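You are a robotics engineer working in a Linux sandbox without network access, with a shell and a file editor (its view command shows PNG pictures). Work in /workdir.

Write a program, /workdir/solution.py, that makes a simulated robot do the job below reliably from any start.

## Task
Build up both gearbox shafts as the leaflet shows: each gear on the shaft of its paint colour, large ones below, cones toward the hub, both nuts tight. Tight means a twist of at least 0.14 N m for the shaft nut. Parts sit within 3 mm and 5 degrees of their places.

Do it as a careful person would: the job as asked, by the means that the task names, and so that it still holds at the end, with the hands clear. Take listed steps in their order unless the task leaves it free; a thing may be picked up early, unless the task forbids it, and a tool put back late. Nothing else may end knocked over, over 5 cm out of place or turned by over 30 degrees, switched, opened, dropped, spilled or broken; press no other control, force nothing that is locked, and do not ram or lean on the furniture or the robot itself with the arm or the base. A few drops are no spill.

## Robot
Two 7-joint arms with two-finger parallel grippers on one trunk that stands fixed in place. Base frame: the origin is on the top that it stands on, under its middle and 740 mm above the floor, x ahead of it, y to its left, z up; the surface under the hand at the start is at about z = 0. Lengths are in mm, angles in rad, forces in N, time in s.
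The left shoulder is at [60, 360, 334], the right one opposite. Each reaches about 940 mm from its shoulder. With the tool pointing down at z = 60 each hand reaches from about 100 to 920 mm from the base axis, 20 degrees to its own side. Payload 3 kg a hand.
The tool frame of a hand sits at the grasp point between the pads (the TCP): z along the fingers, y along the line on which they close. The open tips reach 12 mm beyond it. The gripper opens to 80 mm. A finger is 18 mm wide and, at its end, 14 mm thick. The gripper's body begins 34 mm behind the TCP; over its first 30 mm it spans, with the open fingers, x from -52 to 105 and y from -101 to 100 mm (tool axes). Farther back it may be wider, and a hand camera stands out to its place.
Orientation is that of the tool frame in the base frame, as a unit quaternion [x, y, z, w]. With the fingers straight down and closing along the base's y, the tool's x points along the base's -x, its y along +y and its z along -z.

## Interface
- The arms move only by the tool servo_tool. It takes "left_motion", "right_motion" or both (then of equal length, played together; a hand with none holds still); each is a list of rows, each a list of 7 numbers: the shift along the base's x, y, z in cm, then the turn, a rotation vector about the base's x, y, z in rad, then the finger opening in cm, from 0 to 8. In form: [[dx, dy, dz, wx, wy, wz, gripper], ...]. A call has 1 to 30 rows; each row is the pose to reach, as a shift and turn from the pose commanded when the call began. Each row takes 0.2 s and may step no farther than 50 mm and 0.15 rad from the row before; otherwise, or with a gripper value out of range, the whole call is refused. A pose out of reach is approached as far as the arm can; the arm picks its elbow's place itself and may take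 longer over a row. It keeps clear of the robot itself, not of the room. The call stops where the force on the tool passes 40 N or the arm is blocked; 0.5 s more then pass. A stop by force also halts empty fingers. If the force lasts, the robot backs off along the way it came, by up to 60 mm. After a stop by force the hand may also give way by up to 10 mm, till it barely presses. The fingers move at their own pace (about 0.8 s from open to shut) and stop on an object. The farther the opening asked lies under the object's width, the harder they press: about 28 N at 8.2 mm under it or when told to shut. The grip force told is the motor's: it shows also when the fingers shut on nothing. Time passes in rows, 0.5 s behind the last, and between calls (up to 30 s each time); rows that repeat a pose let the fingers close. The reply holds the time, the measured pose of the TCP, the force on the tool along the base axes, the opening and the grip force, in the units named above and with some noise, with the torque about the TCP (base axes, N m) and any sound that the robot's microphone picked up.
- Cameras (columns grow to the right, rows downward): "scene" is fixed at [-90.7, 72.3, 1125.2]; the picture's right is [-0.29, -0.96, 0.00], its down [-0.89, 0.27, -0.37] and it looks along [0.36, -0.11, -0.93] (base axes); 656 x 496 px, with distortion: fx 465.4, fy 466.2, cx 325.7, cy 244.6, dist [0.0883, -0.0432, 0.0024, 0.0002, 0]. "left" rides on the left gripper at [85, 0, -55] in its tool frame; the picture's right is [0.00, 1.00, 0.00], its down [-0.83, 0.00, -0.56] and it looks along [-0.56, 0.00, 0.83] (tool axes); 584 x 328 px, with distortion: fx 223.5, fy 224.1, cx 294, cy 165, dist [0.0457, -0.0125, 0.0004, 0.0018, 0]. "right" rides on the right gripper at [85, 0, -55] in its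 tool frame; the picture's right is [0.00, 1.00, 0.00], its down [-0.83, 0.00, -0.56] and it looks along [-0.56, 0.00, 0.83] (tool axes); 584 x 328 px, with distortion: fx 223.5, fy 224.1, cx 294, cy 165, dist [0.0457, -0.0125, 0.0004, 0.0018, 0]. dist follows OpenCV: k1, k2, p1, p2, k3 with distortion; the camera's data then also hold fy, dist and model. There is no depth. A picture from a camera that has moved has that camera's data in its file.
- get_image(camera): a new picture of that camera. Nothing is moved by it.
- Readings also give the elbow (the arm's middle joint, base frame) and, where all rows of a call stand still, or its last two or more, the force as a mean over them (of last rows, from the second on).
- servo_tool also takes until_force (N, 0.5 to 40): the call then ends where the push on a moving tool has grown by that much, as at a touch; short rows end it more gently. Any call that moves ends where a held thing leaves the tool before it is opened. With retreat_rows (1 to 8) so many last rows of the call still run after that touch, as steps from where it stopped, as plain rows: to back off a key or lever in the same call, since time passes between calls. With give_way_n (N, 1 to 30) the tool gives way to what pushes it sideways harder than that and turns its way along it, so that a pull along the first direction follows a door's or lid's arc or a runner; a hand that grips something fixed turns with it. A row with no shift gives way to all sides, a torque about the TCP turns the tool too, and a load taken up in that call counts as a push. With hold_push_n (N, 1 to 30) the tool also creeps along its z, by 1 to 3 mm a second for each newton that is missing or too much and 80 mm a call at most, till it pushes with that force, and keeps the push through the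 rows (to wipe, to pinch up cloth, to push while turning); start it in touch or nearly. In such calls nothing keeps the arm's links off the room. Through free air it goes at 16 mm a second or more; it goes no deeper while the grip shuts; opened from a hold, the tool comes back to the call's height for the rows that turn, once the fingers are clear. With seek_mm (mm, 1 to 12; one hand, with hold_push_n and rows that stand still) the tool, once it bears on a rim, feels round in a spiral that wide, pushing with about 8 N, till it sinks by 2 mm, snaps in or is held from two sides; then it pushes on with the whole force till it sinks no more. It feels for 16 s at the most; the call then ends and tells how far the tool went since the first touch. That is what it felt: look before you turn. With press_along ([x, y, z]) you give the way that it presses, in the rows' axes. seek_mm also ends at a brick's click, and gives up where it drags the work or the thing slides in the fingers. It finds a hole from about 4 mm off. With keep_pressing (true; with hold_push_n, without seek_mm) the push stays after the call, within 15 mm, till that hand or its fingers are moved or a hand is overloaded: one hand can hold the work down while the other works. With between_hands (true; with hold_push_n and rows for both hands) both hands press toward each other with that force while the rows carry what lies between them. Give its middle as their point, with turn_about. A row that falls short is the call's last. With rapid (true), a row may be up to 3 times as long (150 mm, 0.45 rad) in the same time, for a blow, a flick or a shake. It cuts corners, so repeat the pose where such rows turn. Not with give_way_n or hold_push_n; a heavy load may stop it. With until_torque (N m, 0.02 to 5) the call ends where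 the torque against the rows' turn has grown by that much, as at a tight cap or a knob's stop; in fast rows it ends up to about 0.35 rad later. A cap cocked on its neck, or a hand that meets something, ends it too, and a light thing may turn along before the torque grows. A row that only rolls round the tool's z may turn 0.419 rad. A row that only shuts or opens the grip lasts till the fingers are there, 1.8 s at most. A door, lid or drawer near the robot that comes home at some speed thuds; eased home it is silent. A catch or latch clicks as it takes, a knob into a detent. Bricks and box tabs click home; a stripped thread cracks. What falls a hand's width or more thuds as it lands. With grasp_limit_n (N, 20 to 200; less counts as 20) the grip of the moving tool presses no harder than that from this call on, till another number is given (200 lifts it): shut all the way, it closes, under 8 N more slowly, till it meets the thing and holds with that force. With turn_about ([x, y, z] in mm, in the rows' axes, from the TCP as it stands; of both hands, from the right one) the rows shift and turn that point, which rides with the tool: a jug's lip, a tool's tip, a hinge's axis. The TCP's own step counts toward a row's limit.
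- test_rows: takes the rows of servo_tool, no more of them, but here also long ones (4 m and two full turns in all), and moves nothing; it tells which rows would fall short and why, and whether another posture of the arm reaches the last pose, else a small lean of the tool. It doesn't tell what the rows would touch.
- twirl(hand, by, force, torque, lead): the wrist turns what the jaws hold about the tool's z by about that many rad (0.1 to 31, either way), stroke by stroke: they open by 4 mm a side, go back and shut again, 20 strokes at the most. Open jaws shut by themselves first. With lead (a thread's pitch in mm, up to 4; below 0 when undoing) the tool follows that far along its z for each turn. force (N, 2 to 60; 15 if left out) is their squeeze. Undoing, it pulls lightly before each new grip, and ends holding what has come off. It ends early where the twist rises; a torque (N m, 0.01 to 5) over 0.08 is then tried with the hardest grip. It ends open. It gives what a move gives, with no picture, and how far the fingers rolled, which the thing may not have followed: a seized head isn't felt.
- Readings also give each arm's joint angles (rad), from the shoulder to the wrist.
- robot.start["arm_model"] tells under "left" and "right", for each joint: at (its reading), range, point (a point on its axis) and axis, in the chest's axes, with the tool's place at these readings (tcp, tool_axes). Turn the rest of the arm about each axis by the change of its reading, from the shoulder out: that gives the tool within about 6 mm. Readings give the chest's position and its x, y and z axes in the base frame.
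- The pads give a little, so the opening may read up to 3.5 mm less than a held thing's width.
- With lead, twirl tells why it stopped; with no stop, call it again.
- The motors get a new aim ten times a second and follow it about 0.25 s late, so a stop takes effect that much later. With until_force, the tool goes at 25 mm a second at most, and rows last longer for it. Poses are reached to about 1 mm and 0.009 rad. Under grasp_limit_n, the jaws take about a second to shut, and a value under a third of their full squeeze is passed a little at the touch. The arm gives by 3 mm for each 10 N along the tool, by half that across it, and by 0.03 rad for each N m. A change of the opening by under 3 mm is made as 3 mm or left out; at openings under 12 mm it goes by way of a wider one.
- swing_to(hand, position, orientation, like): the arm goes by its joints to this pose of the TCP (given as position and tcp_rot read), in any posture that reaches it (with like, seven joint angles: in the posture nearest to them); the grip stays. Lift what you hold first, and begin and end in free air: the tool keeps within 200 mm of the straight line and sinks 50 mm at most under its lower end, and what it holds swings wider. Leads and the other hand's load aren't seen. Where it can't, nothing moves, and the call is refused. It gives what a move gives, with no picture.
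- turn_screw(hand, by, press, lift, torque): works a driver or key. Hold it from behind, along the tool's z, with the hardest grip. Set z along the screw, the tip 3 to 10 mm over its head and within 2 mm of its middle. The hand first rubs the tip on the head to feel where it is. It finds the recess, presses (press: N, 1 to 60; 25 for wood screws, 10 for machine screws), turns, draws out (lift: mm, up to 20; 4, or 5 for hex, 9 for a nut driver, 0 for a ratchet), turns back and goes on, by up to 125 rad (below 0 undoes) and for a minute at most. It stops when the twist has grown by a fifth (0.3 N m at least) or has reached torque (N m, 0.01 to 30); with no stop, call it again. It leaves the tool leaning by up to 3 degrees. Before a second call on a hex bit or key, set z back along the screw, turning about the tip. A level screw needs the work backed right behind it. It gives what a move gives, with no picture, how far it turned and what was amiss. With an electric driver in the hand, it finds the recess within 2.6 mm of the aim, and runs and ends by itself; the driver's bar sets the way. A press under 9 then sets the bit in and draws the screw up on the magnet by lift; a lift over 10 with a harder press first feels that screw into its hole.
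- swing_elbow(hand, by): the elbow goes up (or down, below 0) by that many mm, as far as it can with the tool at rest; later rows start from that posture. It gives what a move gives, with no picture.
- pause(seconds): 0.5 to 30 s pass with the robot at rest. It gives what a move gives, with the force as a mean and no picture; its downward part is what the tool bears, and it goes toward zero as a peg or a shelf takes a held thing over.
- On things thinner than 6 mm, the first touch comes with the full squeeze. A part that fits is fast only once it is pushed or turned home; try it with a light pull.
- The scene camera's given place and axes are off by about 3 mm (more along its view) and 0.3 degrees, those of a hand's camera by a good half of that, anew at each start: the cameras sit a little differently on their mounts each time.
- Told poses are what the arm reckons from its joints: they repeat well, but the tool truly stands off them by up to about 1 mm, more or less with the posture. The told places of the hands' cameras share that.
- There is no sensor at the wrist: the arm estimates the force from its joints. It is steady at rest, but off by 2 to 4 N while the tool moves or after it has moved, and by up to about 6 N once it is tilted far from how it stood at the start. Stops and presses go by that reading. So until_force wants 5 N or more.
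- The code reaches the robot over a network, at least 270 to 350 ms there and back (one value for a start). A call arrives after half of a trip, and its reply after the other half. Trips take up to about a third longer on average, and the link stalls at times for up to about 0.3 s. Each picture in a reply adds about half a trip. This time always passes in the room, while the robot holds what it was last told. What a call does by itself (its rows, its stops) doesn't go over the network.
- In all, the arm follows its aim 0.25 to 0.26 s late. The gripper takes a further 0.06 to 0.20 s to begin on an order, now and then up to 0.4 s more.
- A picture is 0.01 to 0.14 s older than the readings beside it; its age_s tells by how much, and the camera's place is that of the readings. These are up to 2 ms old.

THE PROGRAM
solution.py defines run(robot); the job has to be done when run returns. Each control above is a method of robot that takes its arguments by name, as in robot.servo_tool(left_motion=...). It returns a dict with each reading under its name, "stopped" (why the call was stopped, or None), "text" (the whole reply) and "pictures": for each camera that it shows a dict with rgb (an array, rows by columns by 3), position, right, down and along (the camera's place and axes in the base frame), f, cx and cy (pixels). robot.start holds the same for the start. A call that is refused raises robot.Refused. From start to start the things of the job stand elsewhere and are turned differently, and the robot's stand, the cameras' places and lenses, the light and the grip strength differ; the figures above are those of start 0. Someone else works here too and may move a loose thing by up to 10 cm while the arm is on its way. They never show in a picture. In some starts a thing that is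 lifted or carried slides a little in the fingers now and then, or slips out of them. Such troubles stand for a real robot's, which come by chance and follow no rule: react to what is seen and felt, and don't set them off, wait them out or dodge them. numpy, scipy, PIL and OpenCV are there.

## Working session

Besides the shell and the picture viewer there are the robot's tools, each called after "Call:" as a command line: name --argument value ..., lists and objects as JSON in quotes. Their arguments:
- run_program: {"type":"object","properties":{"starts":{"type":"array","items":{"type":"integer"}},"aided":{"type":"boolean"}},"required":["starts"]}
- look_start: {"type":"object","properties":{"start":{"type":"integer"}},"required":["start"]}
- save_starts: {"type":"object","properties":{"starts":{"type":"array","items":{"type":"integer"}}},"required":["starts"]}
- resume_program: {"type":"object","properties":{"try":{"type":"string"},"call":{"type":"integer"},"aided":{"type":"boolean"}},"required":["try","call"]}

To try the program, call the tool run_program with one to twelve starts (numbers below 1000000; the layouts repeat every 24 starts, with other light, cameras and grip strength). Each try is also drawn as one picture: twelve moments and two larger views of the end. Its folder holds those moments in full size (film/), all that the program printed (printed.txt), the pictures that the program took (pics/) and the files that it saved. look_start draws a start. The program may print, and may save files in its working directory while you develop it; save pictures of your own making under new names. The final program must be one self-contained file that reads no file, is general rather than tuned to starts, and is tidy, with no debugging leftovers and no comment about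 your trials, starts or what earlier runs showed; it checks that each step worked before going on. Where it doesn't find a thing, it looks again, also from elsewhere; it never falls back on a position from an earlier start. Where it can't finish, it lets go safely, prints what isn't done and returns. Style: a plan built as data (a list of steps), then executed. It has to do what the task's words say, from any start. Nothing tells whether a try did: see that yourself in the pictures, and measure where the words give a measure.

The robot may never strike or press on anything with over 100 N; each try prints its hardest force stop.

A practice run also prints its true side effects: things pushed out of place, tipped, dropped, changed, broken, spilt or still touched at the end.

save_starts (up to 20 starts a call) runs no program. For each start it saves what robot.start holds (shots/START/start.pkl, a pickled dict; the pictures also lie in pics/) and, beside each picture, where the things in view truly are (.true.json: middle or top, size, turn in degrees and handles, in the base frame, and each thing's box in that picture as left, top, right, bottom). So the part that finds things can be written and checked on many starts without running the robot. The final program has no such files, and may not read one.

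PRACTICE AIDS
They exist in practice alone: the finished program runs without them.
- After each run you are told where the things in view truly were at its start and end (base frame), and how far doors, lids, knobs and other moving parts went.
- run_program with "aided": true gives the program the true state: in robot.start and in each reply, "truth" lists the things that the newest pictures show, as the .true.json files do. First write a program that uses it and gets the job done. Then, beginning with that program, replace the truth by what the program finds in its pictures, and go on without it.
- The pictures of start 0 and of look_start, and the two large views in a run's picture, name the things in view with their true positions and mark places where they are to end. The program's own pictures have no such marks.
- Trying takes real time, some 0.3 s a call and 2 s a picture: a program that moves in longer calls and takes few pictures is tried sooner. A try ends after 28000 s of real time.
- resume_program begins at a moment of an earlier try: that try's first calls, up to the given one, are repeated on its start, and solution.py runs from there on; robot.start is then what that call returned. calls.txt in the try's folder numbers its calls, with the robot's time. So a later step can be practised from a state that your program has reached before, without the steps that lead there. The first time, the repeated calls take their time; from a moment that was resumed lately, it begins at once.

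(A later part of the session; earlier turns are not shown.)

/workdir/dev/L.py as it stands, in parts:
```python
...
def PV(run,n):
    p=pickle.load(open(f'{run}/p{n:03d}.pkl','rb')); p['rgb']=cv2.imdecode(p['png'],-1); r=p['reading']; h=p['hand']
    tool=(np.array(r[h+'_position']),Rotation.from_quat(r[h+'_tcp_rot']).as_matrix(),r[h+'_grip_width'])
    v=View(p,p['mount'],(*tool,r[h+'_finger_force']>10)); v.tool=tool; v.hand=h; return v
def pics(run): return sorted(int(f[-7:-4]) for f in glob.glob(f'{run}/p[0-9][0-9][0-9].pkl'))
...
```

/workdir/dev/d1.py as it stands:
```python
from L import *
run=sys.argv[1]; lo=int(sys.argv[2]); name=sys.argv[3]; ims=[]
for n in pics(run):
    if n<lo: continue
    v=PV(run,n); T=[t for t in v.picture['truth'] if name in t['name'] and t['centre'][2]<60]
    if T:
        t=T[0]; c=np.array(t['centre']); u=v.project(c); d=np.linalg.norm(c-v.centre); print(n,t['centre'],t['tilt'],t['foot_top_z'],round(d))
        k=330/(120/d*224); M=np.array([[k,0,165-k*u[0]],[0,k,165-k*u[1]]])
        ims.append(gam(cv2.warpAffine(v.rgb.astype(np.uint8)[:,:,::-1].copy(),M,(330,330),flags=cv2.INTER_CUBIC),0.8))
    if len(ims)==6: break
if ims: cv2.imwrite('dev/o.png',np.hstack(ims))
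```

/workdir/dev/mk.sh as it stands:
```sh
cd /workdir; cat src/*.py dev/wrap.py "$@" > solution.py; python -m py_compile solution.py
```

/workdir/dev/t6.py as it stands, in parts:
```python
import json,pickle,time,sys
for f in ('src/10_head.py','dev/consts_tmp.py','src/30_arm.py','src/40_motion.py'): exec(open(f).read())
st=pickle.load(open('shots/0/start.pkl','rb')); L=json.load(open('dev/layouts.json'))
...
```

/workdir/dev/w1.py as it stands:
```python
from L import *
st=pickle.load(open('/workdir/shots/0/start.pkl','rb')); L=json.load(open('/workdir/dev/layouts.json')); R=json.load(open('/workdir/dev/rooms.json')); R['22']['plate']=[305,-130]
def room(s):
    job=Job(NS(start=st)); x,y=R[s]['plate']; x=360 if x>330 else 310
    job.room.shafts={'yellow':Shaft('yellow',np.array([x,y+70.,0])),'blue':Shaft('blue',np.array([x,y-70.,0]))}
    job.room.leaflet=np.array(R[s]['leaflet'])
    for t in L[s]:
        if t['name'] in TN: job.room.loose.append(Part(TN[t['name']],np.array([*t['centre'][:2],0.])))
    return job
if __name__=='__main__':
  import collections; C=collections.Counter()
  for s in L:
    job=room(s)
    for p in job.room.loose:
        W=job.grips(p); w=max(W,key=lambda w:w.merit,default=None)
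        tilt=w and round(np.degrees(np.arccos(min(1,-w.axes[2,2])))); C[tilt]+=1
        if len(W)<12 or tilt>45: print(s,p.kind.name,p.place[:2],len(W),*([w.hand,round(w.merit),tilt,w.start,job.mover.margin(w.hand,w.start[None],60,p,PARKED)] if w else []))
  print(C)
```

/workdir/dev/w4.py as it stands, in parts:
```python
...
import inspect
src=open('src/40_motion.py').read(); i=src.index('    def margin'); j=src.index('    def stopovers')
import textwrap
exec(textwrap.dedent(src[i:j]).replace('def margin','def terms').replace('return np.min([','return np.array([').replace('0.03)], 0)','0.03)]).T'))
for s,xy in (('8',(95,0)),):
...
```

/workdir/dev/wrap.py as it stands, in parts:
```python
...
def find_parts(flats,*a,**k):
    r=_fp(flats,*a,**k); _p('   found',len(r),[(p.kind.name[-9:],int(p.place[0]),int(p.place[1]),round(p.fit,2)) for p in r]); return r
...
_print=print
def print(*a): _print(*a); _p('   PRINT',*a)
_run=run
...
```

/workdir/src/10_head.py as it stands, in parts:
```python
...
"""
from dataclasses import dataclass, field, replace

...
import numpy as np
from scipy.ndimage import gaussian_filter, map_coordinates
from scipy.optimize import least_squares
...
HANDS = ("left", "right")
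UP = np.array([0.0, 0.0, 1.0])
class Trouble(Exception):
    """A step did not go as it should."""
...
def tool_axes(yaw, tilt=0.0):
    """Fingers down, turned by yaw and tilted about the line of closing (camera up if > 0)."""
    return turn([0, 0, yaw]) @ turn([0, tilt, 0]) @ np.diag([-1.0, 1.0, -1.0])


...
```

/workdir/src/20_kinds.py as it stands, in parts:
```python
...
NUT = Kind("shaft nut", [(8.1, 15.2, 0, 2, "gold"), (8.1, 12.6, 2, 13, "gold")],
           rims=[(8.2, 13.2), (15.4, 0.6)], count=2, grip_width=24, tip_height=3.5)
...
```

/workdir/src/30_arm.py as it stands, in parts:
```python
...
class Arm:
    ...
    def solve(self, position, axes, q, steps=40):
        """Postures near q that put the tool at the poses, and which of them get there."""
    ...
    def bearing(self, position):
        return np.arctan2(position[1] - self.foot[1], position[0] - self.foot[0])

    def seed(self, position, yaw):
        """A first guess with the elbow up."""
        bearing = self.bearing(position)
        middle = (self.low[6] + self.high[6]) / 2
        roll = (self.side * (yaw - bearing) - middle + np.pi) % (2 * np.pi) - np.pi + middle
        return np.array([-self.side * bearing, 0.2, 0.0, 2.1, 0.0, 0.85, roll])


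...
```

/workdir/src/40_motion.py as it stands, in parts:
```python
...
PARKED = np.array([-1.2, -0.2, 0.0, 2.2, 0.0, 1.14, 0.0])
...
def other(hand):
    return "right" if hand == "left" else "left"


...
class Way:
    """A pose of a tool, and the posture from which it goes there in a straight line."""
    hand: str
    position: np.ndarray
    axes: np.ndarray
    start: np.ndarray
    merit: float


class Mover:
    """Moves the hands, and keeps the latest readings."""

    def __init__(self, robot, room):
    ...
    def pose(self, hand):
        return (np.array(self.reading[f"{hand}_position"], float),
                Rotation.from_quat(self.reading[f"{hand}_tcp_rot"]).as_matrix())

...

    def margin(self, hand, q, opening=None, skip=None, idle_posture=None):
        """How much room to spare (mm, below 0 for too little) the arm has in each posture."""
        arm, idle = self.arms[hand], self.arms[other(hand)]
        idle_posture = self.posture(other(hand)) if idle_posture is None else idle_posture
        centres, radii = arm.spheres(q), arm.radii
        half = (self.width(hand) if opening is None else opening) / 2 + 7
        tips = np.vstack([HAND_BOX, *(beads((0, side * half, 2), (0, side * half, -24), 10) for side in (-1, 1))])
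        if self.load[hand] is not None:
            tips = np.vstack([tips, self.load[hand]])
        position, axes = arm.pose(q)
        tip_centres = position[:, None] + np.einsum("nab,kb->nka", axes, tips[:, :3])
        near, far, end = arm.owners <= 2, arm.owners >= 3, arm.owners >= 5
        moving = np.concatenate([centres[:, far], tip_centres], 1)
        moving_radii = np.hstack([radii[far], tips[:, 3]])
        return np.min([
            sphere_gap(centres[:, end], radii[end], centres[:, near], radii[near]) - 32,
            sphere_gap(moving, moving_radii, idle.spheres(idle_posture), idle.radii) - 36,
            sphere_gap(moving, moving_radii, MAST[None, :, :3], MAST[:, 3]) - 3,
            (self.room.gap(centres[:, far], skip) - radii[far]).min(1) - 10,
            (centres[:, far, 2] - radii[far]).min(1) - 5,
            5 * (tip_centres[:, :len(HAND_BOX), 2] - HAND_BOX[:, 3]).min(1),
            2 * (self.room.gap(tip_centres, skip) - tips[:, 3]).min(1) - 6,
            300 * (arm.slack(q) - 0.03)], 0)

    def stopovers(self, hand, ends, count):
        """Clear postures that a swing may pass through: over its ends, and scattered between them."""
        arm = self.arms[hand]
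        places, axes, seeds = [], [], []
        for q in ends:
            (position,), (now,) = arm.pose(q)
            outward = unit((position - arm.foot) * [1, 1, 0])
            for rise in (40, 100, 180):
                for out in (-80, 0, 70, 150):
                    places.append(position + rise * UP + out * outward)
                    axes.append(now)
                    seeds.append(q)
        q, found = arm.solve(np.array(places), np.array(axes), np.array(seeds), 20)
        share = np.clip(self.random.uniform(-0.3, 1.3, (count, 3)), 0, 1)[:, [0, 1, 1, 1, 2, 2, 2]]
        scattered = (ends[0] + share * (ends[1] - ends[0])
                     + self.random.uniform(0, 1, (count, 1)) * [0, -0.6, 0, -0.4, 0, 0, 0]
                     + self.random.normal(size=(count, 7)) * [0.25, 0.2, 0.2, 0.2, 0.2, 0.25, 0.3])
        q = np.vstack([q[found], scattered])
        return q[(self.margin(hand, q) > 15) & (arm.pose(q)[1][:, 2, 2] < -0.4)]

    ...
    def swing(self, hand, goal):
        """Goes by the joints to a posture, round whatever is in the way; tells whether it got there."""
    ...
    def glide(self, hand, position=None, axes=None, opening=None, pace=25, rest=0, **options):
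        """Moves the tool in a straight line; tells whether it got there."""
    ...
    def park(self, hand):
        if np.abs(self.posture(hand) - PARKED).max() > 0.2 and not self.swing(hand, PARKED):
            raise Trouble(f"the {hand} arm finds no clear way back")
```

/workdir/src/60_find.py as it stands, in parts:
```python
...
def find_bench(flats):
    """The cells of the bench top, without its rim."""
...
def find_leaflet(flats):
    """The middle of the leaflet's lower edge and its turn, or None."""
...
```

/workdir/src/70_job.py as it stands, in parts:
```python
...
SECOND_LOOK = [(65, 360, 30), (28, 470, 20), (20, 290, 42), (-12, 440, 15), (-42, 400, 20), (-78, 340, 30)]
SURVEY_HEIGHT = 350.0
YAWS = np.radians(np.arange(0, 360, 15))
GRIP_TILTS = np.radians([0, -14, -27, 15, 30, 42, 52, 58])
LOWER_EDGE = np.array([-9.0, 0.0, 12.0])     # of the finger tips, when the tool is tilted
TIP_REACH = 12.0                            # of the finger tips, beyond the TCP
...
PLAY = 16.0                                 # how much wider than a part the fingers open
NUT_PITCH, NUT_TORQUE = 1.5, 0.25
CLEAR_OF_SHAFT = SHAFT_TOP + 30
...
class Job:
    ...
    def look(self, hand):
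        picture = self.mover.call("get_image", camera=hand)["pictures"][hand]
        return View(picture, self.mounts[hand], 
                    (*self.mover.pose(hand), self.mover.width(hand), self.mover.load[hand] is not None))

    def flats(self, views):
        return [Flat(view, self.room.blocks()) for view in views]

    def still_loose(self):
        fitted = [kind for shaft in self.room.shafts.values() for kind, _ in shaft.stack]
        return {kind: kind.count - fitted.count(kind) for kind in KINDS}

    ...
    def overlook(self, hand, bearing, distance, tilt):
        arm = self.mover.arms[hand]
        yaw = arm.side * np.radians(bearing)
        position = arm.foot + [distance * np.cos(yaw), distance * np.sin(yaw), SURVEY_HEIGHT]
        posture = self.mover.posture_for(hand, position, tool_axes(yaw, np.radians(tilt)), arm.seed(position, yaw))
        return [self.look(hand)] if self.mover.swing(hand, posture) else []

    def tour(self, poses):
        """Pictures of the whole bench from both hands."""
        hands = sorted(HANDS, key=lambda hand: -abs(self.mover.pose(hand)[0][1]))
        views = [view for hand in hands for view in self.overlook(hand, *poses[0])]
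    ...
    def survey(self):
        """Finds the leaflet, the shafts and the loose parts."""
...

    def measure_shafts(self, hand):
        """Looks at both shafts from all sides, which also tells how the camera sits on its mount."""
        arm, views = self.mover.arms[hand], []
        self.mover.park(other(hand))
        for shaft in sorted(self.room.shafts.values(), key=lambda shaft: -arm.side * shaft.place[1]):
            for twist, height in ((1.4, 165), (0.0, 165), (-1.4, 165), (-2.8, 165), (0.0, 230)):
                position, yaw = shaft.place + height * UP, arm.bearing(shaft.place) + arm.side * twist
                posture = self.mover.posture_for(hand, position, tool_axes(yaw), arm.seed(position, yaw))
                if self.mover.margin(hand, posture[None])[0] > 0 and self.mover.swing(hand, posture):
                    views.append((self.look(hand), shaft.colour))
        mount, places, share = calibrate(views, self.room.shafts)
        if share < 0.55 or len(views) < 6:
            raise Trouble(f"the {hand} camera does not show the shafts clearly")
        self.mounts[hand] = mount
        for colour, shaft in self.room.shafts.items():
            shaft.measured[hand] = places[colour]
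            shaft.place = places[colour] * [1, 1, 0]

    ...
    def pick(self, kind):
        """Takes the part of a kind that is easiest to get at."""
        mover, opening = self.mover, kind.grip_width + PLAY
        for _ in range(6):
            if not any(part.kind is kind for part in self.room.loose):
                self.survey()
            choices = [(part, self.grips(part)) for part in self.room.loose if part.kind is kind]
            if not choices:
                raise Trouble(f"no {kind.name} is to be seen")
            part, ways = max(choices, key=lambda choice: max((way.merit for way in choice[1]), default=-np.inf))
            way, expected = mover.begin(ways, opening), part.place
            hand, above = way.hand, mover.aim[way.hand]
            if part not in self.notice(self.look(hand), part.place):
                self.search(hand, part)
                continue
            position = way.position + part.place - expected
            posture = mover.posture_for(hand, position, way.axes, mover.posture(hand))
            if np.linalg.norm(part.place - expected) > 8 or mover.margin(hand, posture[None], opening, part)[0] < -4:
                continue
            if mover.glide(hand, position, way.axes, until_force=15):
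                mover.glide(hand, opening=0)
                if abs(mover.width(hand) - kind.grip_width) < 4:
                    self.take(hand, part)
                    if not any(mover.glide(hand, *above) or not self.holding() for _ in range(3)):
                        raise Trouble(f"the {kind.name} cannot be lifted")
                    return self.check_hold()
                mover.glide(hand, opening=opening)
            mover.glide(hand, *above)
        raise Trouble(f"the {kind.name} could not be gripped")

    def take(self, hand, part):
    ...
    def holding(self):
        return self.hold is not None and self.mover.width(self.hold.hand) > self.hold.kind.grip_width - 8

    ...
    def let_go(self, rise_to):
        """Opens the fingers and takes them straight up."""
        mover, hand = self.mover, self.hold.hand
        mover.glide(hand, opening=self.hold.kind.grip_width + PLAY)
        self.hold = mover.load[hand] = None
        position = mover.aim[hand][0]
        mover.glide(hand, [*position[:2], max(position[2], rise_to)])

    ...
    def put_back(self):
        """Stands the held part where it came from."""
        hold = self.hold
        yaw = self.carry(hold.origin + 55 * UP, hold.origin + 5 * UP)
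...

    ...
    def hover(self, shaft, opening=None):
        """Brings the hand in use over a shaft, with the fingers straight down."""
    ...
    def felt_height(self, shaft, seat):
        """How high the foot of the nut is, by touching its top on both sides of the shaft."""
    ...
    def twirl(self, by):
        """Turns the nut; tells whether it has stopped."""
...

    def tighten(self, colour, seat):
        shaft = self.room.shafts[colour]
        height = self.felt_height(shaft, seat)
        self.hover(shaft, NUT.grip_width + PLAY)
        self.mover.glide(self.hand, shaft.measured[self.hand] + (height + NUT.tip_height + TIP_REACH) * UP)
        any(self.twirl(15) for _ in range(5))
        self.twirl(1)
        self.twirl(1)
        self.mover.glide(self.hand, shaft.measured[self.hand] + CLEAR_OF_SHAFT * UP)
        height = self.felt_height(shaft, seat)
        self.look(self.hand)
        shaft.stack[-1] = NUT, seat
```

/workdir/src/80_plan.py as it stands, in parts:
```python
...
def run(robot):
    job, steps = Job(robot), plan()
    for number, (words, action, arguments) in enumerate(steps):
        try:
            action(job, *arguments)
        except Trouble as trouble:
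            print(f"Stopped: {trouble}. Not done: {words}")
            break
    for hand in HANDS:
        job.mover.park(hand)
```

```bash
cd /workdir && python - <<'EOF'
p='src/70_job.py'; s=open(p).read()
i=s.index("    def tighten(self")
s=s[:i]+'''    def tighten(self, colour, seat):
        """Runs the nut down until it stands on its seat and withstands the torque there."""
        shaft, jammed_at = self.room.shafts[colour], np.inf
        for _ in range(8):
            height = self.felt_height(shaft, seat)
            if height < seat - 2:
                raise Trouble("the nut is not on the shaft")
            seated = height < seat + 2
            self.hover(shaft, NUT.grip_width + PLAY)
            self.mover.glide(self.hand, shaft.measured[self.hand] + (height + NUT.tip_height + TIP_REACH) * UP)
            if not seated and abs(height - jammed_at) < 1:
                self.twirl(-7)
            stopped = self.twirl(min(20, 6 + 2 * np.pi * max(height - seat, 0) / NUT_PITCH))
            self.mover.glide(self.hand, shaft.measured[self.hand] + CLEAR_OF_SHAFT * UP, opening=NUT.grip_width + PLAY)
            if seated and stopped:
                shaft.stack[-1] = NUT, seat
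                return
            jammed_at = height if stopped else np.inf
        raise Trouble("the nut does not come tight on its seat")

    def withdraw(self):
        """Puts down what is still held and takes both arms out of the way, as far as that can be done."""
        if self.holding():
            with suppress(Trouble):
                self.put_back()
        for hand in sorted(HANDS, key=lambda hand: abs(self.mover.pose(hand)[0][1])):
            with suppress(Trouble):
                self.mover.park(hand)
'''
old=s[s.index("    def measure_shafts"):s.index("        mount, places, share = calibrate")]
new='''    def circle(self, hand, place):
        """Pictures of a place from all sides."""
        arm, views = self.mover.arms[hand], []
        self.mover.park(other(hand))
        for twist, height in CIRCLE:
            position, yaw = place * [1, 1, 0] + height * UP, arm.bearing(place) + arm.side * twist
            posture, found = arm.solve(position, tool_axes(yaw), arm.seed(position, yaw))
            if found[0] and self.mover.margin(hand, posture)[0] > 0 and self.mover.swing(hand, posture[0]):
                views.append(self.look(hand))
        return views

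    def measure_shafts(self, hand):
        """Looks at both shafts from all sides, which also tells how the camera sits on its mount."""
        shafts = sorted(self.room.shafts.values(), key=lambda shaft: -self.mover.arms[hand].side * shaft.place[1])
        views = [(view, shaft.colour) for shaft in shafts for view in self.circle(hand, shaft.place)]
'''
s=s.replace(old,new)
s=s.replace("SURVEY_HEIGHT = 350.0\n","SURVEY_HEIGHT = 350.0\n# Poses for a close look: turn from the arm's bearing, and height.\nCIRCLE = [(1.4, 165), (0.0, 165), (-1.4, 165), (-2.8, 165), (0.0, 230)]\n")
s=s.replace('''        self.look(hand)
        self.let_go(120)
        self.survey()
''','''        self.look(hand)
        self.let_go(120)
        self.circle(hand, self.mover.pose(hand)[0])
        self.survey()
''')
s=s.replace('''        mover, opening = self.mover, kind.grip_width + PLAY
        for _ in range(6):''','''        mover, opening, failed = self.mover, kind.grip_width + PLAY, []
        for _ in range(8):''')
s=s.replace('''            part, ways = max(choices, key''','''            for way in (way for _, ways in choices for way in ways):
                way.merit -= 40 * sum(way.is_like(earlier) for earlier in failed)
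            part, ways = max(choices, key''')
s=s.replace('''                mover.glide(hand, opening=opening)
            mover.glide(hand, *above)
''','''                mover.glide(hand, opening=opening)
            failed.append(way)
            mover.glide(hand, *above)
''')
open(p,'w').write(s)
p='src/40_motion.py'; s=open(p).read()
s=s.replace('''    merit: float

''','''    merit: float

    def is_like(self, way):
        return np.linalg.norm(self.position - way.position) < 10 and np.abs(self.axes - way.axes).max() < 0.1

''')
open(p,'w').write(s)
p='src/10_head.py'; s=open(p).read()
s=s.replace("from dataclasses","from contextlib import suppress\nfrom dataclasses").replace("gaussian_filter, map_coordinates","gaussian_filter")
open(p,'w').write(s)
p='src/80_plan.py'; s=open(p).read()
s=s[:s.index('            print(f"Stopped')]+'''            print(f"Stopped: {trouble}. Not done:", *(words for words, *_ in steps[number:]), sep="\\n- ")
            break
    else:
        print("Both shafts are built up and both nuts are tight.")
    job.withdraw()
'''
open(p,'w').write(s)
EOF
grep -n map_coordinates src/*.py; sh dev/mk.sh
```

```text
(no output)
```

Call:
run_program --starts '[80,81,98,91,92,100,101,102,103,109,110,111]' --aided true

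```text
start 80: the program ran to its end; ended at 1109 s after 383 calls; force stops 1, the hardest at 40 N; side effects: none; picture: runs/039_start80/film.png
truly, at the start (base frame, mm): ball bearing middle [261.0, 388.0, 7.0], turned 35.0 degrees; large yellow marked gear middle [506.0, 127.0, 14.0], turned 18.0 degrees; brass synchro ring middle [369.0, 426.0, 4.0], turned -113.0 degrees; synchro hub middle [196.0, 197.0, 11.0], turned -127.0 degrees; brass synchro ring middle [452.0, 518.0, 4.0], turned 101.0 degrees; small yellow marked gear middle [400.0, -252.0, 14.0], turned -88.0 degrees; ball bearing middle [153.0, 92.0, 7.0], turned -32.0 degrees; large blue marked gear middle [445.0, -45.0, 14.0], turned 103.0 degrees; brass synchro ring middle [95.0, 0.0, 4.0], turned 56.0 degrees; synchro hub middle [154.0, -243.0, 11.0], turned 53.0 degrees; brass synchro ring middle [260.0, 40.0, 4.0], turned 100.0 degrees; shaft nut middle [400.0, 307.0, 7.0], turned 164.0 degrees; shaft nut middle [430.0, -130.0, 7.0], turned -10.0 degrees; leaflet middle [681.0, 112.0, 133.0], turned -89.0 degrees
truly, at the end (base frame, mm): large yellow marked gear middle [360.0, 180.0, 68.0], turned 12.0 degrees; synchro hub middle [360.0, 180.0, 88.0], turned -51.0 degrees; small yellow marked gear middle [360.0, 180.0, 109.0], turned -86.0 degrees; large blue marked gear middle [360.0, 40.0, 68.0], turned 51.0 degrees; brass synchro ring middle [360.0, 40.0, 99.0], turned 129.0 degrees; synchro hub middle [360.0, 40.0, 88.0], turned 2.0 degrees; small blue marked gear middle [360.0, 40.0, 109.0], turned 39.0 degrees; shaft nut middle [360.0, 40.0, 130.0], turned -163.0 degrees; shaft nut middle [360.0, 180.0, 130.0], turned -30.0 degrees
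Both shafts are built up and both nuts are tight.

start 81: the program ran to its end; ended at 1050 s after 364 calls; force stops 0; side effects: none; picture: runs/039_start81/film.png
truly, at the start (base frame, mm): ball bearing middle [258.0, 135.0, 7.0], turned -13.0 degrees; large yellow marked gear middle [484.0, 343.0, 14.0], turned 138.0 degrees; brass synchro ring middle [516.0, 216.0, 4.0], turned -78.0 degrees; synchro hub middle [291.0, 236.0, 11.0], turned -149.0 degrees; brass synchro ring middle [299.0, 377.0, 4.0], turned -113.0 degrees; small yellow marked gear middle [591.0, -327.0, 14.0], turned 179.0 degrees; ball bearing middle [126.0, -242.0, 7.0], turned -99.0 degrees; large blue marked gear middle [429.0, -308.0, 14.0], turned 156.0 degrees; synchro hub middle [478.0, -106.0, 11.0], turned 21.0 degrees; brass synchro ring middle [500.0, -206.0, 4.0], turned 54.0 degrees; shaft nut middle [488.0, -11.0, 7.0], turned -54.0 degrees; leaflet middle [688.0, -31.0, 133.0], turned -91.0 degrees
truly, at the end (base frame, mm): large yellow marked gear middle [360.0, 30.0, 68.0], turned 136.0 degrees; synchro hub middle [360.0, -110.0, 88.0], turned -177.0 degrees; brass synchro ring middle [360.0, 30.0, 99.0], turned -161.0 degrees; small yellow marked gear middle [360.0, 30.0, 109.0], turned -173.0 degrees; large blue marked gear middle [360.0, -110.0, 68.0], turned 137.0 degrees; brass synchro ring middle [360.0, -110.0, 99.0], turned -131.0 degrees; synchro hub middle [360.0, 30.0, 88.0], turned 123.0 degrees; small blue marked gear middle [360.0, -110.0, 109.0], turned -154.0 degrees; shaft nut middle [360.0, -110.0, 130.0], turned 91.0 degrees; shaft nut middle [360.0, 30.0, 130.0], turned 43.0 degrees; camshaft middle [420.0, 899.0,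 36.0], turned -90.0 degrees
Both shafts are built up and both nuts are tight.

start 98: the simulator could not run this start; take another

start 91: the program ran to its end; ended at 66 s after 35 calls; force stops 0; side effects: none; picture: runs/039_start91/film.png
truly, at the start (base frame, mm): ball bearing middle [132.0, 168.0, 7.0], turned 147.0 degrees; large yellow marked gear middle [335.0, 600.0, 14.0], turned -158.0 degrees; brass synchro ring middle [167.0, 278.0, 4.0], turned -117.0 degrees; small yellow marked gear middle [258.0, -73.0, 14.0], turned -149.0 degrees; ball bearing middle [407.0, 60.0, 7.0], turned 114.0 degrees; large blue marked gear middle [408.0, -33.0, 14.0], turned -16.0 degrees; brass synchro ring middle [119.0, -134.0, 4.0], turned -1.0 degrees; synchro hub middle [156.0, -31.0, 11.0], turned -23.0 degrees; brass synchro ring middle [349.0, -137.0, 4.0], turned -84.0 degrees; shaft nut middle [415.0, 185.0, 7.0], turned -149.0 degrees; shaft nut middle [420.0, 323.0, 7.0], turned 175.0 degrees; leaflet middle [585.0, 160.0, 133.0], turned -92.0 degrees
truly, at the end (base frame, mm): ball bearing middle [132.0, 168.0, 7.0], turned 147.0 degrees; large yellow marked gear middle [335.0, 600.0, 14.0], turned -158.0 degrees; synchro hub middle [122.0, 616.0, 11.0], turned -122.0 degrees; brass synchro ring middle [167.0, 278.0, 4.0], turned -117.0 degrees; small yellow marked gear middle [258.0, -73.0, 14.0], turned -149.0 degrees; ball bearing middle [407.0, 60.0, 7.0], turned 114.0 degrees; large blue marked gear middle [408.0, -33.0, 14.0], turned -16.0 degrees; brass synchro ring middle [119.0, -134.0, 4.0], turned -1.0 degrees; synchro hub middle [156.0, -31.0, 11.0], turned -23.0 degrees; brass synchro ring middle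 [349.0, -137.0, 4.0], turned -84.0 degrees; small blue marked gear middle [256.0, 438.0, 14.0], turned 32.0 degrees; shaft nut middle [415.0, 185.0, 7.0], turned -149.0 degrees; shaft nut middle [420.0, 323.0, 7.0], turned 175.0 degrees; leaflet middle [585.0, 160.0, 133.0], turned -92.0 degrees
^^^
  File "solution.py", line 1363, in run
    print(f"Stopped: {trouble}. Not done:", *(words for words, *_ in steps[number:]), sep="\n- ")
    ~~~~~^^^^^^^^^^^^^^^^^^^^^^^^^^^^^^^^^^^^^^^^^^^^^^^^^^^^^^^^^^^^^^^^^^^^^^^^^^^^^^^^^^^^^^^^
TypeError: print() got an unexpected keyword argument 'sep'

start 92: the program ran to its end; ended at 1049 s after 369 calls; force stops 1, the hardest at 40 N; side effects: none; picture: runs/039_start92/film.png
truly, at the start (base frame, mm): ball bearing middle [216.0, 179.0, 7.0], turned 140.0 degrees; large yellow marked gear middle [484.0, 344.0, 14.0], turned -5.0 degrees; brass synchro ring middle [180.0, 355.0, 4.0], turned 106.0 degrees; synchro hub middle [480.0, 227.0, 11.0], turned 155.0 degrees; brass synchro ring middle [381.0, 349.0, 4.0], turned 107.0 degrees; small yellow marked gear middle [549.0, -171.0, 14.0], turned -32.0 degrees; ball bearing middle [396.0, -139.0, 7.0], turned 26.0 degrees; large blue marked gear middle [475.0, -334.0, 14.0], turned 167.0 degrees; brass synchro ring middle [223.0, -4.0, 4.0], turned 151.0 degrees; synchro hub middle [318.0, -297.0, 11.0], turned -100.0 degrees; brass synchro ring middle [299.0, -87.0, 4.0], turned -145.0 degrees; small blue marked gear middle [338.0, 536.0, 14.0], turned -97.0 degrees; shaft nut middle [443.0, 20.0, 7.0], turned 157.0 degrees; shaft nut middle [476.0, 117.0, 7.0], turned -113.0 degrees; leaflet middle [684.0, 194.0, 133.0], turned -84.0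 degrees
truly, at the end (base frame, mm): large yellow marked gear middle [360.0, 180.0, 68.0], turned 27.0 degrees; brass synchro ring middle [360.0, 39.0, 99.0], turned 60.0 degrees; synchro hub middle [360.0, 180.0, 88.0], turned -101.0 degrees; small yellow marked gear middle [360.0, 180.0, 109.0], turned -31.0 degrees; large blue marked gear middle [360.0, 40.0, 68.0], turned 177.0 degrees; synchro hub middle [360.0, 40.0, 88.0], turned -27.0 degrees; small blue marked gear middle [360.0, 40.0, 109.0], turned -174.0 degrees; shaft nut middle [360.0, 40.0, 130.0], turned -135.0 degrees; shaft nut middle [360.0, 180.0, 130.0], turned 38.0 degrees
Both shafts are built up and both nuts are tight.

start 100: the program ran to its end; ended at 1044 s after 363 calls; force stops 0; side effects: none; picture: runs/039_start100/film.png
truly, at the start (base frame, mm): ball bearing middle [572.0, 326.0, 7.0], turned 166.0 degrees; large yellow marked gear middle [324.0, 401.0, 14.0], turned 15.0 degrees; brass synchro ring middle [305.0, 251.0, 4.0], turned 89.0 degrees; synchro hub middle [491.0, 318.0, 11.0], turned 85.0 degrees; brass synchro ring middle [228.0, 84.0, 4.0], turned 53.0 degrees; small yellow marked gear middle [94.0, -192.0, 14.0], turned -110.0 degrees; ball bearing middle [476.0, -83.0, 7.0], turned 34.0 degrees; large blue marked gear middle [389.0, -191.0, 14.0], turned 127.0 degrees; brass synchro ring middle [182.0, -24.0, 4.0], turned 137.0 degrees; synchro hub middle [272.0, -255.0, 11.0], turned 134.0 degrees; brass synchro ring middle [155.0, -108.0, 4.0], turned 13.0 degrees; shaft nut middle [376.0, 243.0, 7.0], turned 176.0 degrees; shaft nut middle [489.0, -177.0, 7.0], turned 39.0 degrees; leaflet middle [639.0, 25.0, 133.0],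 turned -92.0 degrees
truly, at the end (base frame, mm): large yellow marked gear middle [310.0, 130.0, 68.0], turned -58.0 degrees; synchro hub middle [310.0, 131.0, 88.0], turned 88.0 degrees; brass synchro ring middle [310.0, -10.0, 99.0], turned 110.0 degrees; small yellow marked gear middle [310.0, 130.0, 109.0], turned -137.0 degrees; large blue marked gear middle [310.0, -10.0, 68.0], turned 106.0 degrees; synchro hub middle [310.0, -10.0, 88.0], turned -161.0 degrees; small blue marked gear middle [310.0, -10.0, 109.0], turned -22.0 degrees; shaft nut middle [310.0, -10.0, 130.0], turned -146.0 degrees
Both shafts are built up and both nuts are tight.

start 101: the simulator could not run this start; take another

start 102: the simulator could not run this start; take another

start 103: the program ran to its end; ended at 1070 s after 369 calls; force stops 0; side effects: none; picture: runs/039_start103/film.png
truly, at the start (base frame, mm): ball bearing middle [485.0, 155.0, 7.0], turned -116.0 degrees; large yellow marked gear middle [161.0, 509.0, 14.0], turned -168.0 degrees; brass synchro ring middle [439.0, 507.0, 4.0], turned 153.0 degrees; synchro hub middle [309.0, 397.0, 11.0], turned -35.0 degrees; brass synchro ring middle [304.0, 531.0, 4.0], turned -68.0 degrees; small yellow marked gear middle [475.0, 45.0, 14.0], turned -158.0 degrees; ball bearing middle [462.0, -177.0, 7.0], turned -89.0 degrees; large blue marked gear middle [223.0, 8.0, 14.0], turned -174.0 degrees; brass synchro ring middle [252.0, -201.0, 4.0], turned 138.0 degrees; synchro hub middle [359.0, -181.0, 11.0], turned -135.0 degrees; brass synchro ring middle [289.0, -339.0, 4.0], turned -9.0 degrees; small blue marked gear middle [513.0, 341.0, 14.0], turned -176.0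 degrees; shaft nut middle [247.0, 99.0, 7.0], turned -164.0 degrees; shaft nut middle [552.0, -19.0, 7.0], turned -127.0 degrees; leaflet middle [705.0, 160.0, 133.0], turned -89.0 degrees
truly, at the end (base frame, mm): ball bearing middle [360.0, 40.0, 47.0], turned -106.0 degrees; large yellow marked gear middle [360.0, 180.0, 68.0], turned 133.0 degrees; synchro hub middle [360.0, 40.0, 88.0], turned -98.0 degrees; brass synchro ring middle [360.0, 180.0, 99.0], turned -129.0 degrees; small yellow marked gear middle [360.0, 180.0, 109.0], turned -24.0 degrees; large blue marked gear middle [360.0, 40.0, 68.0], turned 104.0 degrees; synchro hub middle [360.0, 180.0, 88.0], turned -149.0 degrees; brass synchro ring middle [360.0, 40.0, 99.0], turned 44.0 degrees; small blue marked gear middle [360.0, 40.0, 109.0], turned -177.0 degrees; shaft nut middle [360.0, 180.0, 130.0], turned -90.0 degrees; shaft nut middle [360.0, 40.0, 130.0], turned -98.0 degrees
Both shafts are built up and both nuts are tight.

start 109: the program ran to its end; ended at 794 s after 382 calls; force stops 0; side effects: none; picture: runs/039_start109/film.png
truly, at the start (base frame, mm): ball bearing middle [223.0, 125.0, 7.0], turned 15.0 degrees; large yellow marked gear middle [343.0, 118.0, 14.0], turned 83.0 degrees; brass synchro ring middle [177.0, 8.0, 4.0], turned 105.0 degrees; synchro hub middle [260.0, -57.0, 11.0], turned 73.0 degrees; brass synchro ring middle [302.0, 248.0, 4.0], turned -31.0 degrees; small yellow marked gear middle [152.0, -127.0, 14.0], turned -147.0 degrees; ball bearing middle [274.0, -578.0, 7.0], turned 144.0 degrees; large blue marked gear middle [510.0, 23.0, 14.0], turned -153.0 degrees; brass synchro ring middle [460.0, -375.0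, 4.0], turned 103.0 degrees; synchro hub middle [206.0, -233.0, 11.0], turned 0.0 degrees; brass synchro ring middle [447.0, -477.0, 4.0], turned 9.0 degrees; small blue marked gear middle [498.0, 173.0, 14.0], turned -60.0 degrees; shaft nut middle [225.0, 243.0, 7.0], turned 31.0 degrees; shaft nut middle [395.0, -349.0, 7.0], turned 16.0 degrees; leaflet middle [694.0, -81.0, 133.0], turned -88.0 degrees
truly, at the end (base frame, mm): large yellow marked gear middle [360.0, -20.0, 68.0], turned 120.0 degrees; brass synchro ring middle [359.0, -20.0, 99.0], turned 18.0 degrees; synchro hub middle [360.0, -20.0, 88.0], turned 6.0 degrees; brass synchro ring middle [360.0, -160.0, 99.0], turned -65.0 degrees; small yellow marked gear middle [277.0, -158.0, 20.0], turned 172.0 degrees; large blue marked gear middle [360.0, -160.0, 68.0], turned 176.0 degrees; synchro hub middle [360.0, -160.0, 88.0], turned 59.0 degrees; small blue marked gear middle [498.0, 173.0, 14.0], turned -60.0 degrees; shaft nut middle [225.0, 243.0, 7.0], turned 31.0 degrees; camshaft bearing cap middle [280.0, 875.0, 9.0], turned -90.0 degrees; camshaft middle [420.0, 849.0, 36.0], turned -90.0 degrees
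Trying again: the left arm was stopped: stopped (left hand): the held thing left the tool; the commanded pose is now the measured one.
^^^
  File "solution.py", line 1363, in run
    print(f"Stopped: {trouble}. Not done:", *(words for words, *_ in steps[number:]), sep="\n- ")
    ~~~~~^^^^^^^^^^^^^^^^^^^^^^^^^^^^^^^^^^^^^^^^^^^^^^^^^^^^^^^^^^^^^^^^^^^^^^^^^^^^^^^^^^^^^^^^
TypeError: print() got an unexpected keyword argument 'sep'

start 110: the simulator could not run this start; take another

start 111: the program ran to its end; ended at 1070 s after 388 calls; force stops 0; side effects: none; picture: runs/039_start111/film.png
truly, at the start (base frame, mm): ball bearing middle [305.0, -284.0, 7.0], turned -14.0 degrees; large yellow marked gear middle [555.0, 197.0, 14.0], turned -154.0 degrees; brass synchro ring middle [507.0, -44.0, 4.0], turned 91.0 degrees; synchro hub middle [198.0, 30.0, 11.0], turned -180.0 degrees; brass synchro ring middle [153.0, 130.0, 4.0], turned -36.0 degrees; small yellow marked gear middle [485.0, -262.0, 14.0], turned 65.0 degrees; ball bearing middle [394.0, -321.0, 7.0], turned 175.0 degrees; large blue marked gear middle [453.0, -152.0, 14.0], turned 160.0 degrees; brass synchro ring middle [205.0, -528.0, 4.0], turned -94.0 degrees; synchro hub middle [161.0, -258.0, 11.0], turned 30.0 degrees; brass synchro ring middle [314.0, -440.0, 4.0], turned -21.0 degrees; small blue marked gear middle [315.0, 368.0, 14.0], turned -39.0 degrees; shaft nut middle [325.0, 185.0, 7.0], turned 21.0 degrees; shaft nut middle [485.0, -404.0, 7.0], turned 168.0 degrees; leaflet middle [668.0, -117.0, 133.0], turned -93.0 degrees
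truly, at the end (base frame, mm): large yellow marked gear middle [360.0, -20.0, 68.0], turned -146.0 degrees; brass synchro ring middle [360.0, -160.0, 99.0], turned 94.0 degrees; synchro hub middle [360.0, -20.0, 88.0], turned 108.0 degrees; small yellow marked gear middle [360.0, -20.0, 109.0], turned 99.0 degrees; large blue marked gear middle [360.0, -160.0, 68.0], turned 28.0 degrees; synchro hub middle [360.0, -160.0, 88.0], turned -43.0 degrees; small blue marked gear middle [360.0, -160.0, 109.0], turned -99.0 degrees; shaft nut middle [360.0, -160.0, 130.0], turned -57.0 degrees; shaft nut middle [360.0, -20.0, 130.0], turned 174.0 degrees
Both shafts are built up and both nuts are tight.
```

```bash
cd /workdir && ls runs | grep 039; free -m | head -2; for s in 98 101 102 110; do ls runs/039_start$s 2>/dev/null | wc -l; tail -2 runs/039_start$s/log.txt 2>/dev/null| cut -c1-150; done; echo; grep -v "pic \[" runs/039_start91/log.txt | sed -n '14,30p' | cut -c1-330; for s in 80 92; do grep -B5 -A3 "passed its limit" runs/039_start$s/log.txt | cut -c1-210; done; grep -h "TROUBLE\|!!" runs/039_*/log.txt | cut -c1-150 | head -30
```

```text
039_start100
039_start101
039_start102
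039_start103
039_start109
039_start110
039_start111
039_start80
039_start81
039_start91
039_start92
039_start98
               total        used        free      shared  buff/cache   available
Mem:            3984         361        3424          13         423        3623
15
     23   37.4 swing_ r [ 506.9 -393.8  511.9] [-0.8 -1.7 -0.6] 80.0   
     24   40.0 swing_ r [ 237.6 -817.2  368.6] [ 1.5 -0.6  0.4] 80.0   
15
     22 pic [ 85.94   0.16 -53.8 ]
     23   36.8 swing_ l [506.  393.1 512.4] [ 0.9 -1.  -0.4] 80.0   
15
     24   43.8 swing_ r [ 488.1 -411.5  349.9] [-1.5  2.9  2.4] 80.0   
     25   46.9 swing_ r [ 237.9 -816.9  368.5] [1.  2.5 2.1] 80.0   
15
     23   38.4 swing_ l [505.9 393.7 511.7] [0.6 0.  2.6] 79.9   
     24   41.3 swing_ l [237.3 816.8 368.3] [1.  0.5 2.6] 79.9   

     23   37.9 swing_ r [ 507.1 -394.3  512.4] [-2.1  0.  -0.8] 80.0   
     24   40.7 swing_ r [ 237.7 -816.4  368.4] [ 0.6  1.  -0.2] 80.0   
   found 14 [('chro ring', 86, 486, 0.86), ('blue gear', 252, 438, 0.85), ('shaft nut', 418, 324, 0.84), ('chro ring', 120, -134, 0.83), ('nchro hub', 118, 616, 0.83), ('nchro hub', 158, -30, 0.82), ('llow gear', 332, 600, 0.81), ('blue gear', 408, -32, 0.81), ('shaft nut', 414, 184, 0.8), ('chro ring', 352, -136, 0.8), ('chro r
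## measure the shafts with the left hand call 24 89
     25   43.9 swing_ l [367.8 270.1 155.4] [0.8 1.  0. ] 80.0   
     26   46.4 swing_ l [308.5  91.3 165. ] [ 1.3 -0.2 -0.7] 80.0   
     28   50.6 swing_ l [308.3  91.3 164.8] [ 2.  -0.8  0. ] 80.0   
     30   54.7 swing_ l [308.4  91.7 164.6] [1.1 0.4 1.3] 80.0   
     32   58.8 swing_ l [308.3  91.7 164.5] [ 0.1 -1.3  0.3] 80.0   
     34   65.0 swing_ l [307.9  92.  230.4] [ 1.9 -0.9  0.4] 80.0   
   cal 5 [ 0.41 -1.02 -0.53] [-8.78 -0.47 -0.41] [308.   232.     0.01] [309.33  91.04   0.01] 0.87
   TROUBLE the left camera does not show the shafts clearly
Traceback (most recent call last):
  File "solution.py", line 1361, in run
    action(job, *arguments)
    ~~~~~~^^^^^^^^^^^^^^^^^
  File "solution.py", line 1432, in f
   way 14 left 23 yaw -137 tilt 27 [ 0.62 -0.    0.07  2.54  0.72  0.79 -2.26] [ 0.27 -0.   -0.27  0.   -0.   -0.    0.  ]
## seat that synchro ring call 262 109
    342  851.8 servo_ l [358.8  41.1 167.8] [-0.1  1.  -1.7] 40.1   
## tighten that shaft nut call 342 115
    343  853.5 swing_ l [359.8  40.2 167.2] [-1.4  1.5 -1.1] 40.1   
   way 21 left 41 yaw -47 tilt 0 [ 0.82 -0.03 -0.    2.6   0.    0.57 -0.  ] 
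    344  855.1 servo_ l [360.   40.1 167.3] [-1.3  1.4 -1.1] 20.2   
    345  856.9 servo_ l [359.7  40.2 157.6] [ 0.9  3.1 -0.2] 20.2 stopped in row 1 (left hand): the force on the tool passed its limit at 40 N (the readings are from after the stop)  
    346  858.1 swing_ l [359.5  40.4 168. ] [ 0.5  1.9 -2.9] 20.2   
   way 21 left 41 yaw -47 tilt 0 [ 0.82 -0.03 -0.    2.6   0.    0.57 -0.  ] 
    347  859.4 servo_ l [359.6  40.3 168.1] [ 0.5  1.9 -2.9] 20.2   
   TROUBLE the left arm was stopped: stopped (left hand): the held thing left the tool; the commanded pose is now the measured one
   TROUBLE no small yellow gear is to be seen
      !! swing_to left  [-0.12  0.02  0.4   1.16  0.15  1.42  0.12] [ 1.22  0.94 -0.01  1.26 -0.02  1.19 -0.08]
      !! swing_to left  [0.62 0.62 0.23 1.4  0.21 1.11 0.01] [ 1.22  0.94 -0.01  1.26 -0.02  1.19 -0.08]
      !! swing_to left  [0.62 0.62 0.23 1.4  0.21 1.11 0.01] [1.19 0.94 0.01 1.27 0.03 1.19 0.13]
      !! swing_to left  [0.93 0.83 0.01 1.21 0.14 1.34 0.29] [1.19 0.94 0.01 1.27 0.03 1.19 0.13]
      !! swing_to left  [0.93 0.83 0.01 1.21 0.14 1.34 0.29] [ 1.21  0.69  0.    1.64 -0.    0.8  -1.41]
      !! swing_to left  [ 1.16  0.77  0.05  1.63 -0.06  0.75 -1.38] [ 1.16  0.6   0.06  1.63 -0.05  0.91 -1.38]
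   TROUBLE the left camera does not show the shafts clearly
```

```bash
cd /workdir && sed -i 's/^def print(\*a): _print(\*a)/def print(*a,**k): _print(*a,**k)/' dev/wrap.py && cat > dev/w5.py <<'EOF'
from w1 import *
src=open('src/40_motion.py').read(); i=src.index('    def margin'); j=src.index('    def stopovers')
import textwrap
exec(textwrap.dedent(src[i:j]).replace('def margin','def terms').replace('return np.min([','return np.array([').replace('0.03)], 0)','0.03)]).T'))
job=room('19'); arm=job.mover.arms['left']; place=np.array([309,231.,0])
for twist,h in CIRCLE:
    P=place+h*UP; yaw=arm.bearing(place)+arm.side*twist; q,f=arm.solve(P,tool_axes(yaw),arm.seed(P,yaw)); print(f,q,terms(job.mover,'left',q,None,None,PARKED))
import collections; print(collections.Counter(tuple(R[s]['plate']) for s in R))
import resource
run='runs/039_start91'; vs=[PV(run,n) for n in pics(run)[:10]]; print(resource.getrusage(0).ru_maxrss/1e3)
t=time.process_time(); fl=job.flats(vs); print(resource.getrusage(0).ru_maxrss/1e3,time.process_time()-t)
b=find_bench(fl); find_leaflet(fl); print(resource.getrusage(0).ru_maxrss/1e3,time.process_time()-t); find_parts(fl,b,job.still_loose()); print(resource.getrusage(0).ru_maxrss/1e3,time.process_time()-t)
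EOF
python dev/w5.py; grep -n "cal\b" runs/025_start67/log.txt | cut -c1-150
```

```text
[False] [[ 0.48 -0.53 -0.    3.02 -0.    0.58  1.4 ]] [[  40.35  400.15  259.73   76.02  216.1  1181.39   75.64   -3.  ]]
[False] [[ 0.48 -0.53 -0.    3.02 -0.    0.58  0.  ]] [[  40.35  396.3   268.87   79.8   219.82 1202.63  111.35   -3.  ]]
[False] [[ 0.48 -0.53 -0.    3.02 -0.    0.58 -1.4 ]] [[  40.35  448.31  279.53   76.07  216.15 1181.67   75.7    -3.  ]]
[False] [[ 0.48 -0.53 -0.    3.02 -0.    0.58 -2.8 ]] [[  40.35  397.57  279.53   79.45  219.99 1166.12   99.35   -3.  ]]
[False] [[ 0.48 -0.75 -0.    3.02 -0.    0.87  0.  ]] [[  40.35  398.02  273.77  115.89  258.89 1369.96  167.1    -3.  ]]
Counter({(360, 10): 2, (360, -40): 2, (360, 110): 2, (350, -10): 2, (350, 90): 2, (350, -90): 2, (360, -60): 1, (350, -80): 1, (360, 0): 1, (310, 60): 1, (300, 80): 1, (350, 140): 1, (360, -90): 1, (350, 130): 1, (350, -150): 1, (300, 160): 1, (360, -80): 1, (305, -130): 1})
183.56
346.532 0.858171407
346.532 1.5859551279999997
346.532 8.373899959grep: runs/025_start67/log.txt: No such file or directory
```

```bash
cd /workdir && grep -B3 -A3 "left the tool" runs/039_start109/log.txt | head -5 | cut -c1-160; n=$(grep "left the tool" runs/039_start109/log.txt | head -1 | awk '{print $1}'); sed -i 's/330\/(120/330\/(150/' dev/d1.py; python dev/d1.py runs/039_start109 $n "small yellow"
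```

```text
    261  553.0 servo_ l [ 152.  -127.3   25.8] [-0.7  1.3  1.7] 59.6   
    262  554.9 servo_ l [ 152.6 -127.7   80.8] [-0.6  1.2 -2.7] 59.6   
    263  556.9 swing_ l [ 153.6 -127.4  180.4] [-0.1 -0.6 -2.8] 59.6   
    264  559.0 swing_ l [282.9 -76.5 184.9] [-1.3  0.7  0.3] 11.3 stopped (left hand): the held thing left the tool  
   TROUBLE the left arm was stopped: stopped (left hand): the held thing left the tool; the commanded pose is now the measured one
265 [277.0, -158.0, 20.0] 167 [-1.0, 41.0] 274
269 [277.0, -158.0, 20.0] 167 [-1.0, 41.0] 222
271 [277.0, -158.0, 20.0] 167 [-1.0, 41.0] 257
273 [277.0, -158.0, 20.0] 167 [-1.0, 41.0] 250
275 [277.0, -158.0, 20.0] 167 [-1.0, 41.0] 212
277 [277.0, -158.0, 20.0] 167 [-1.0, 41.0] 310
```

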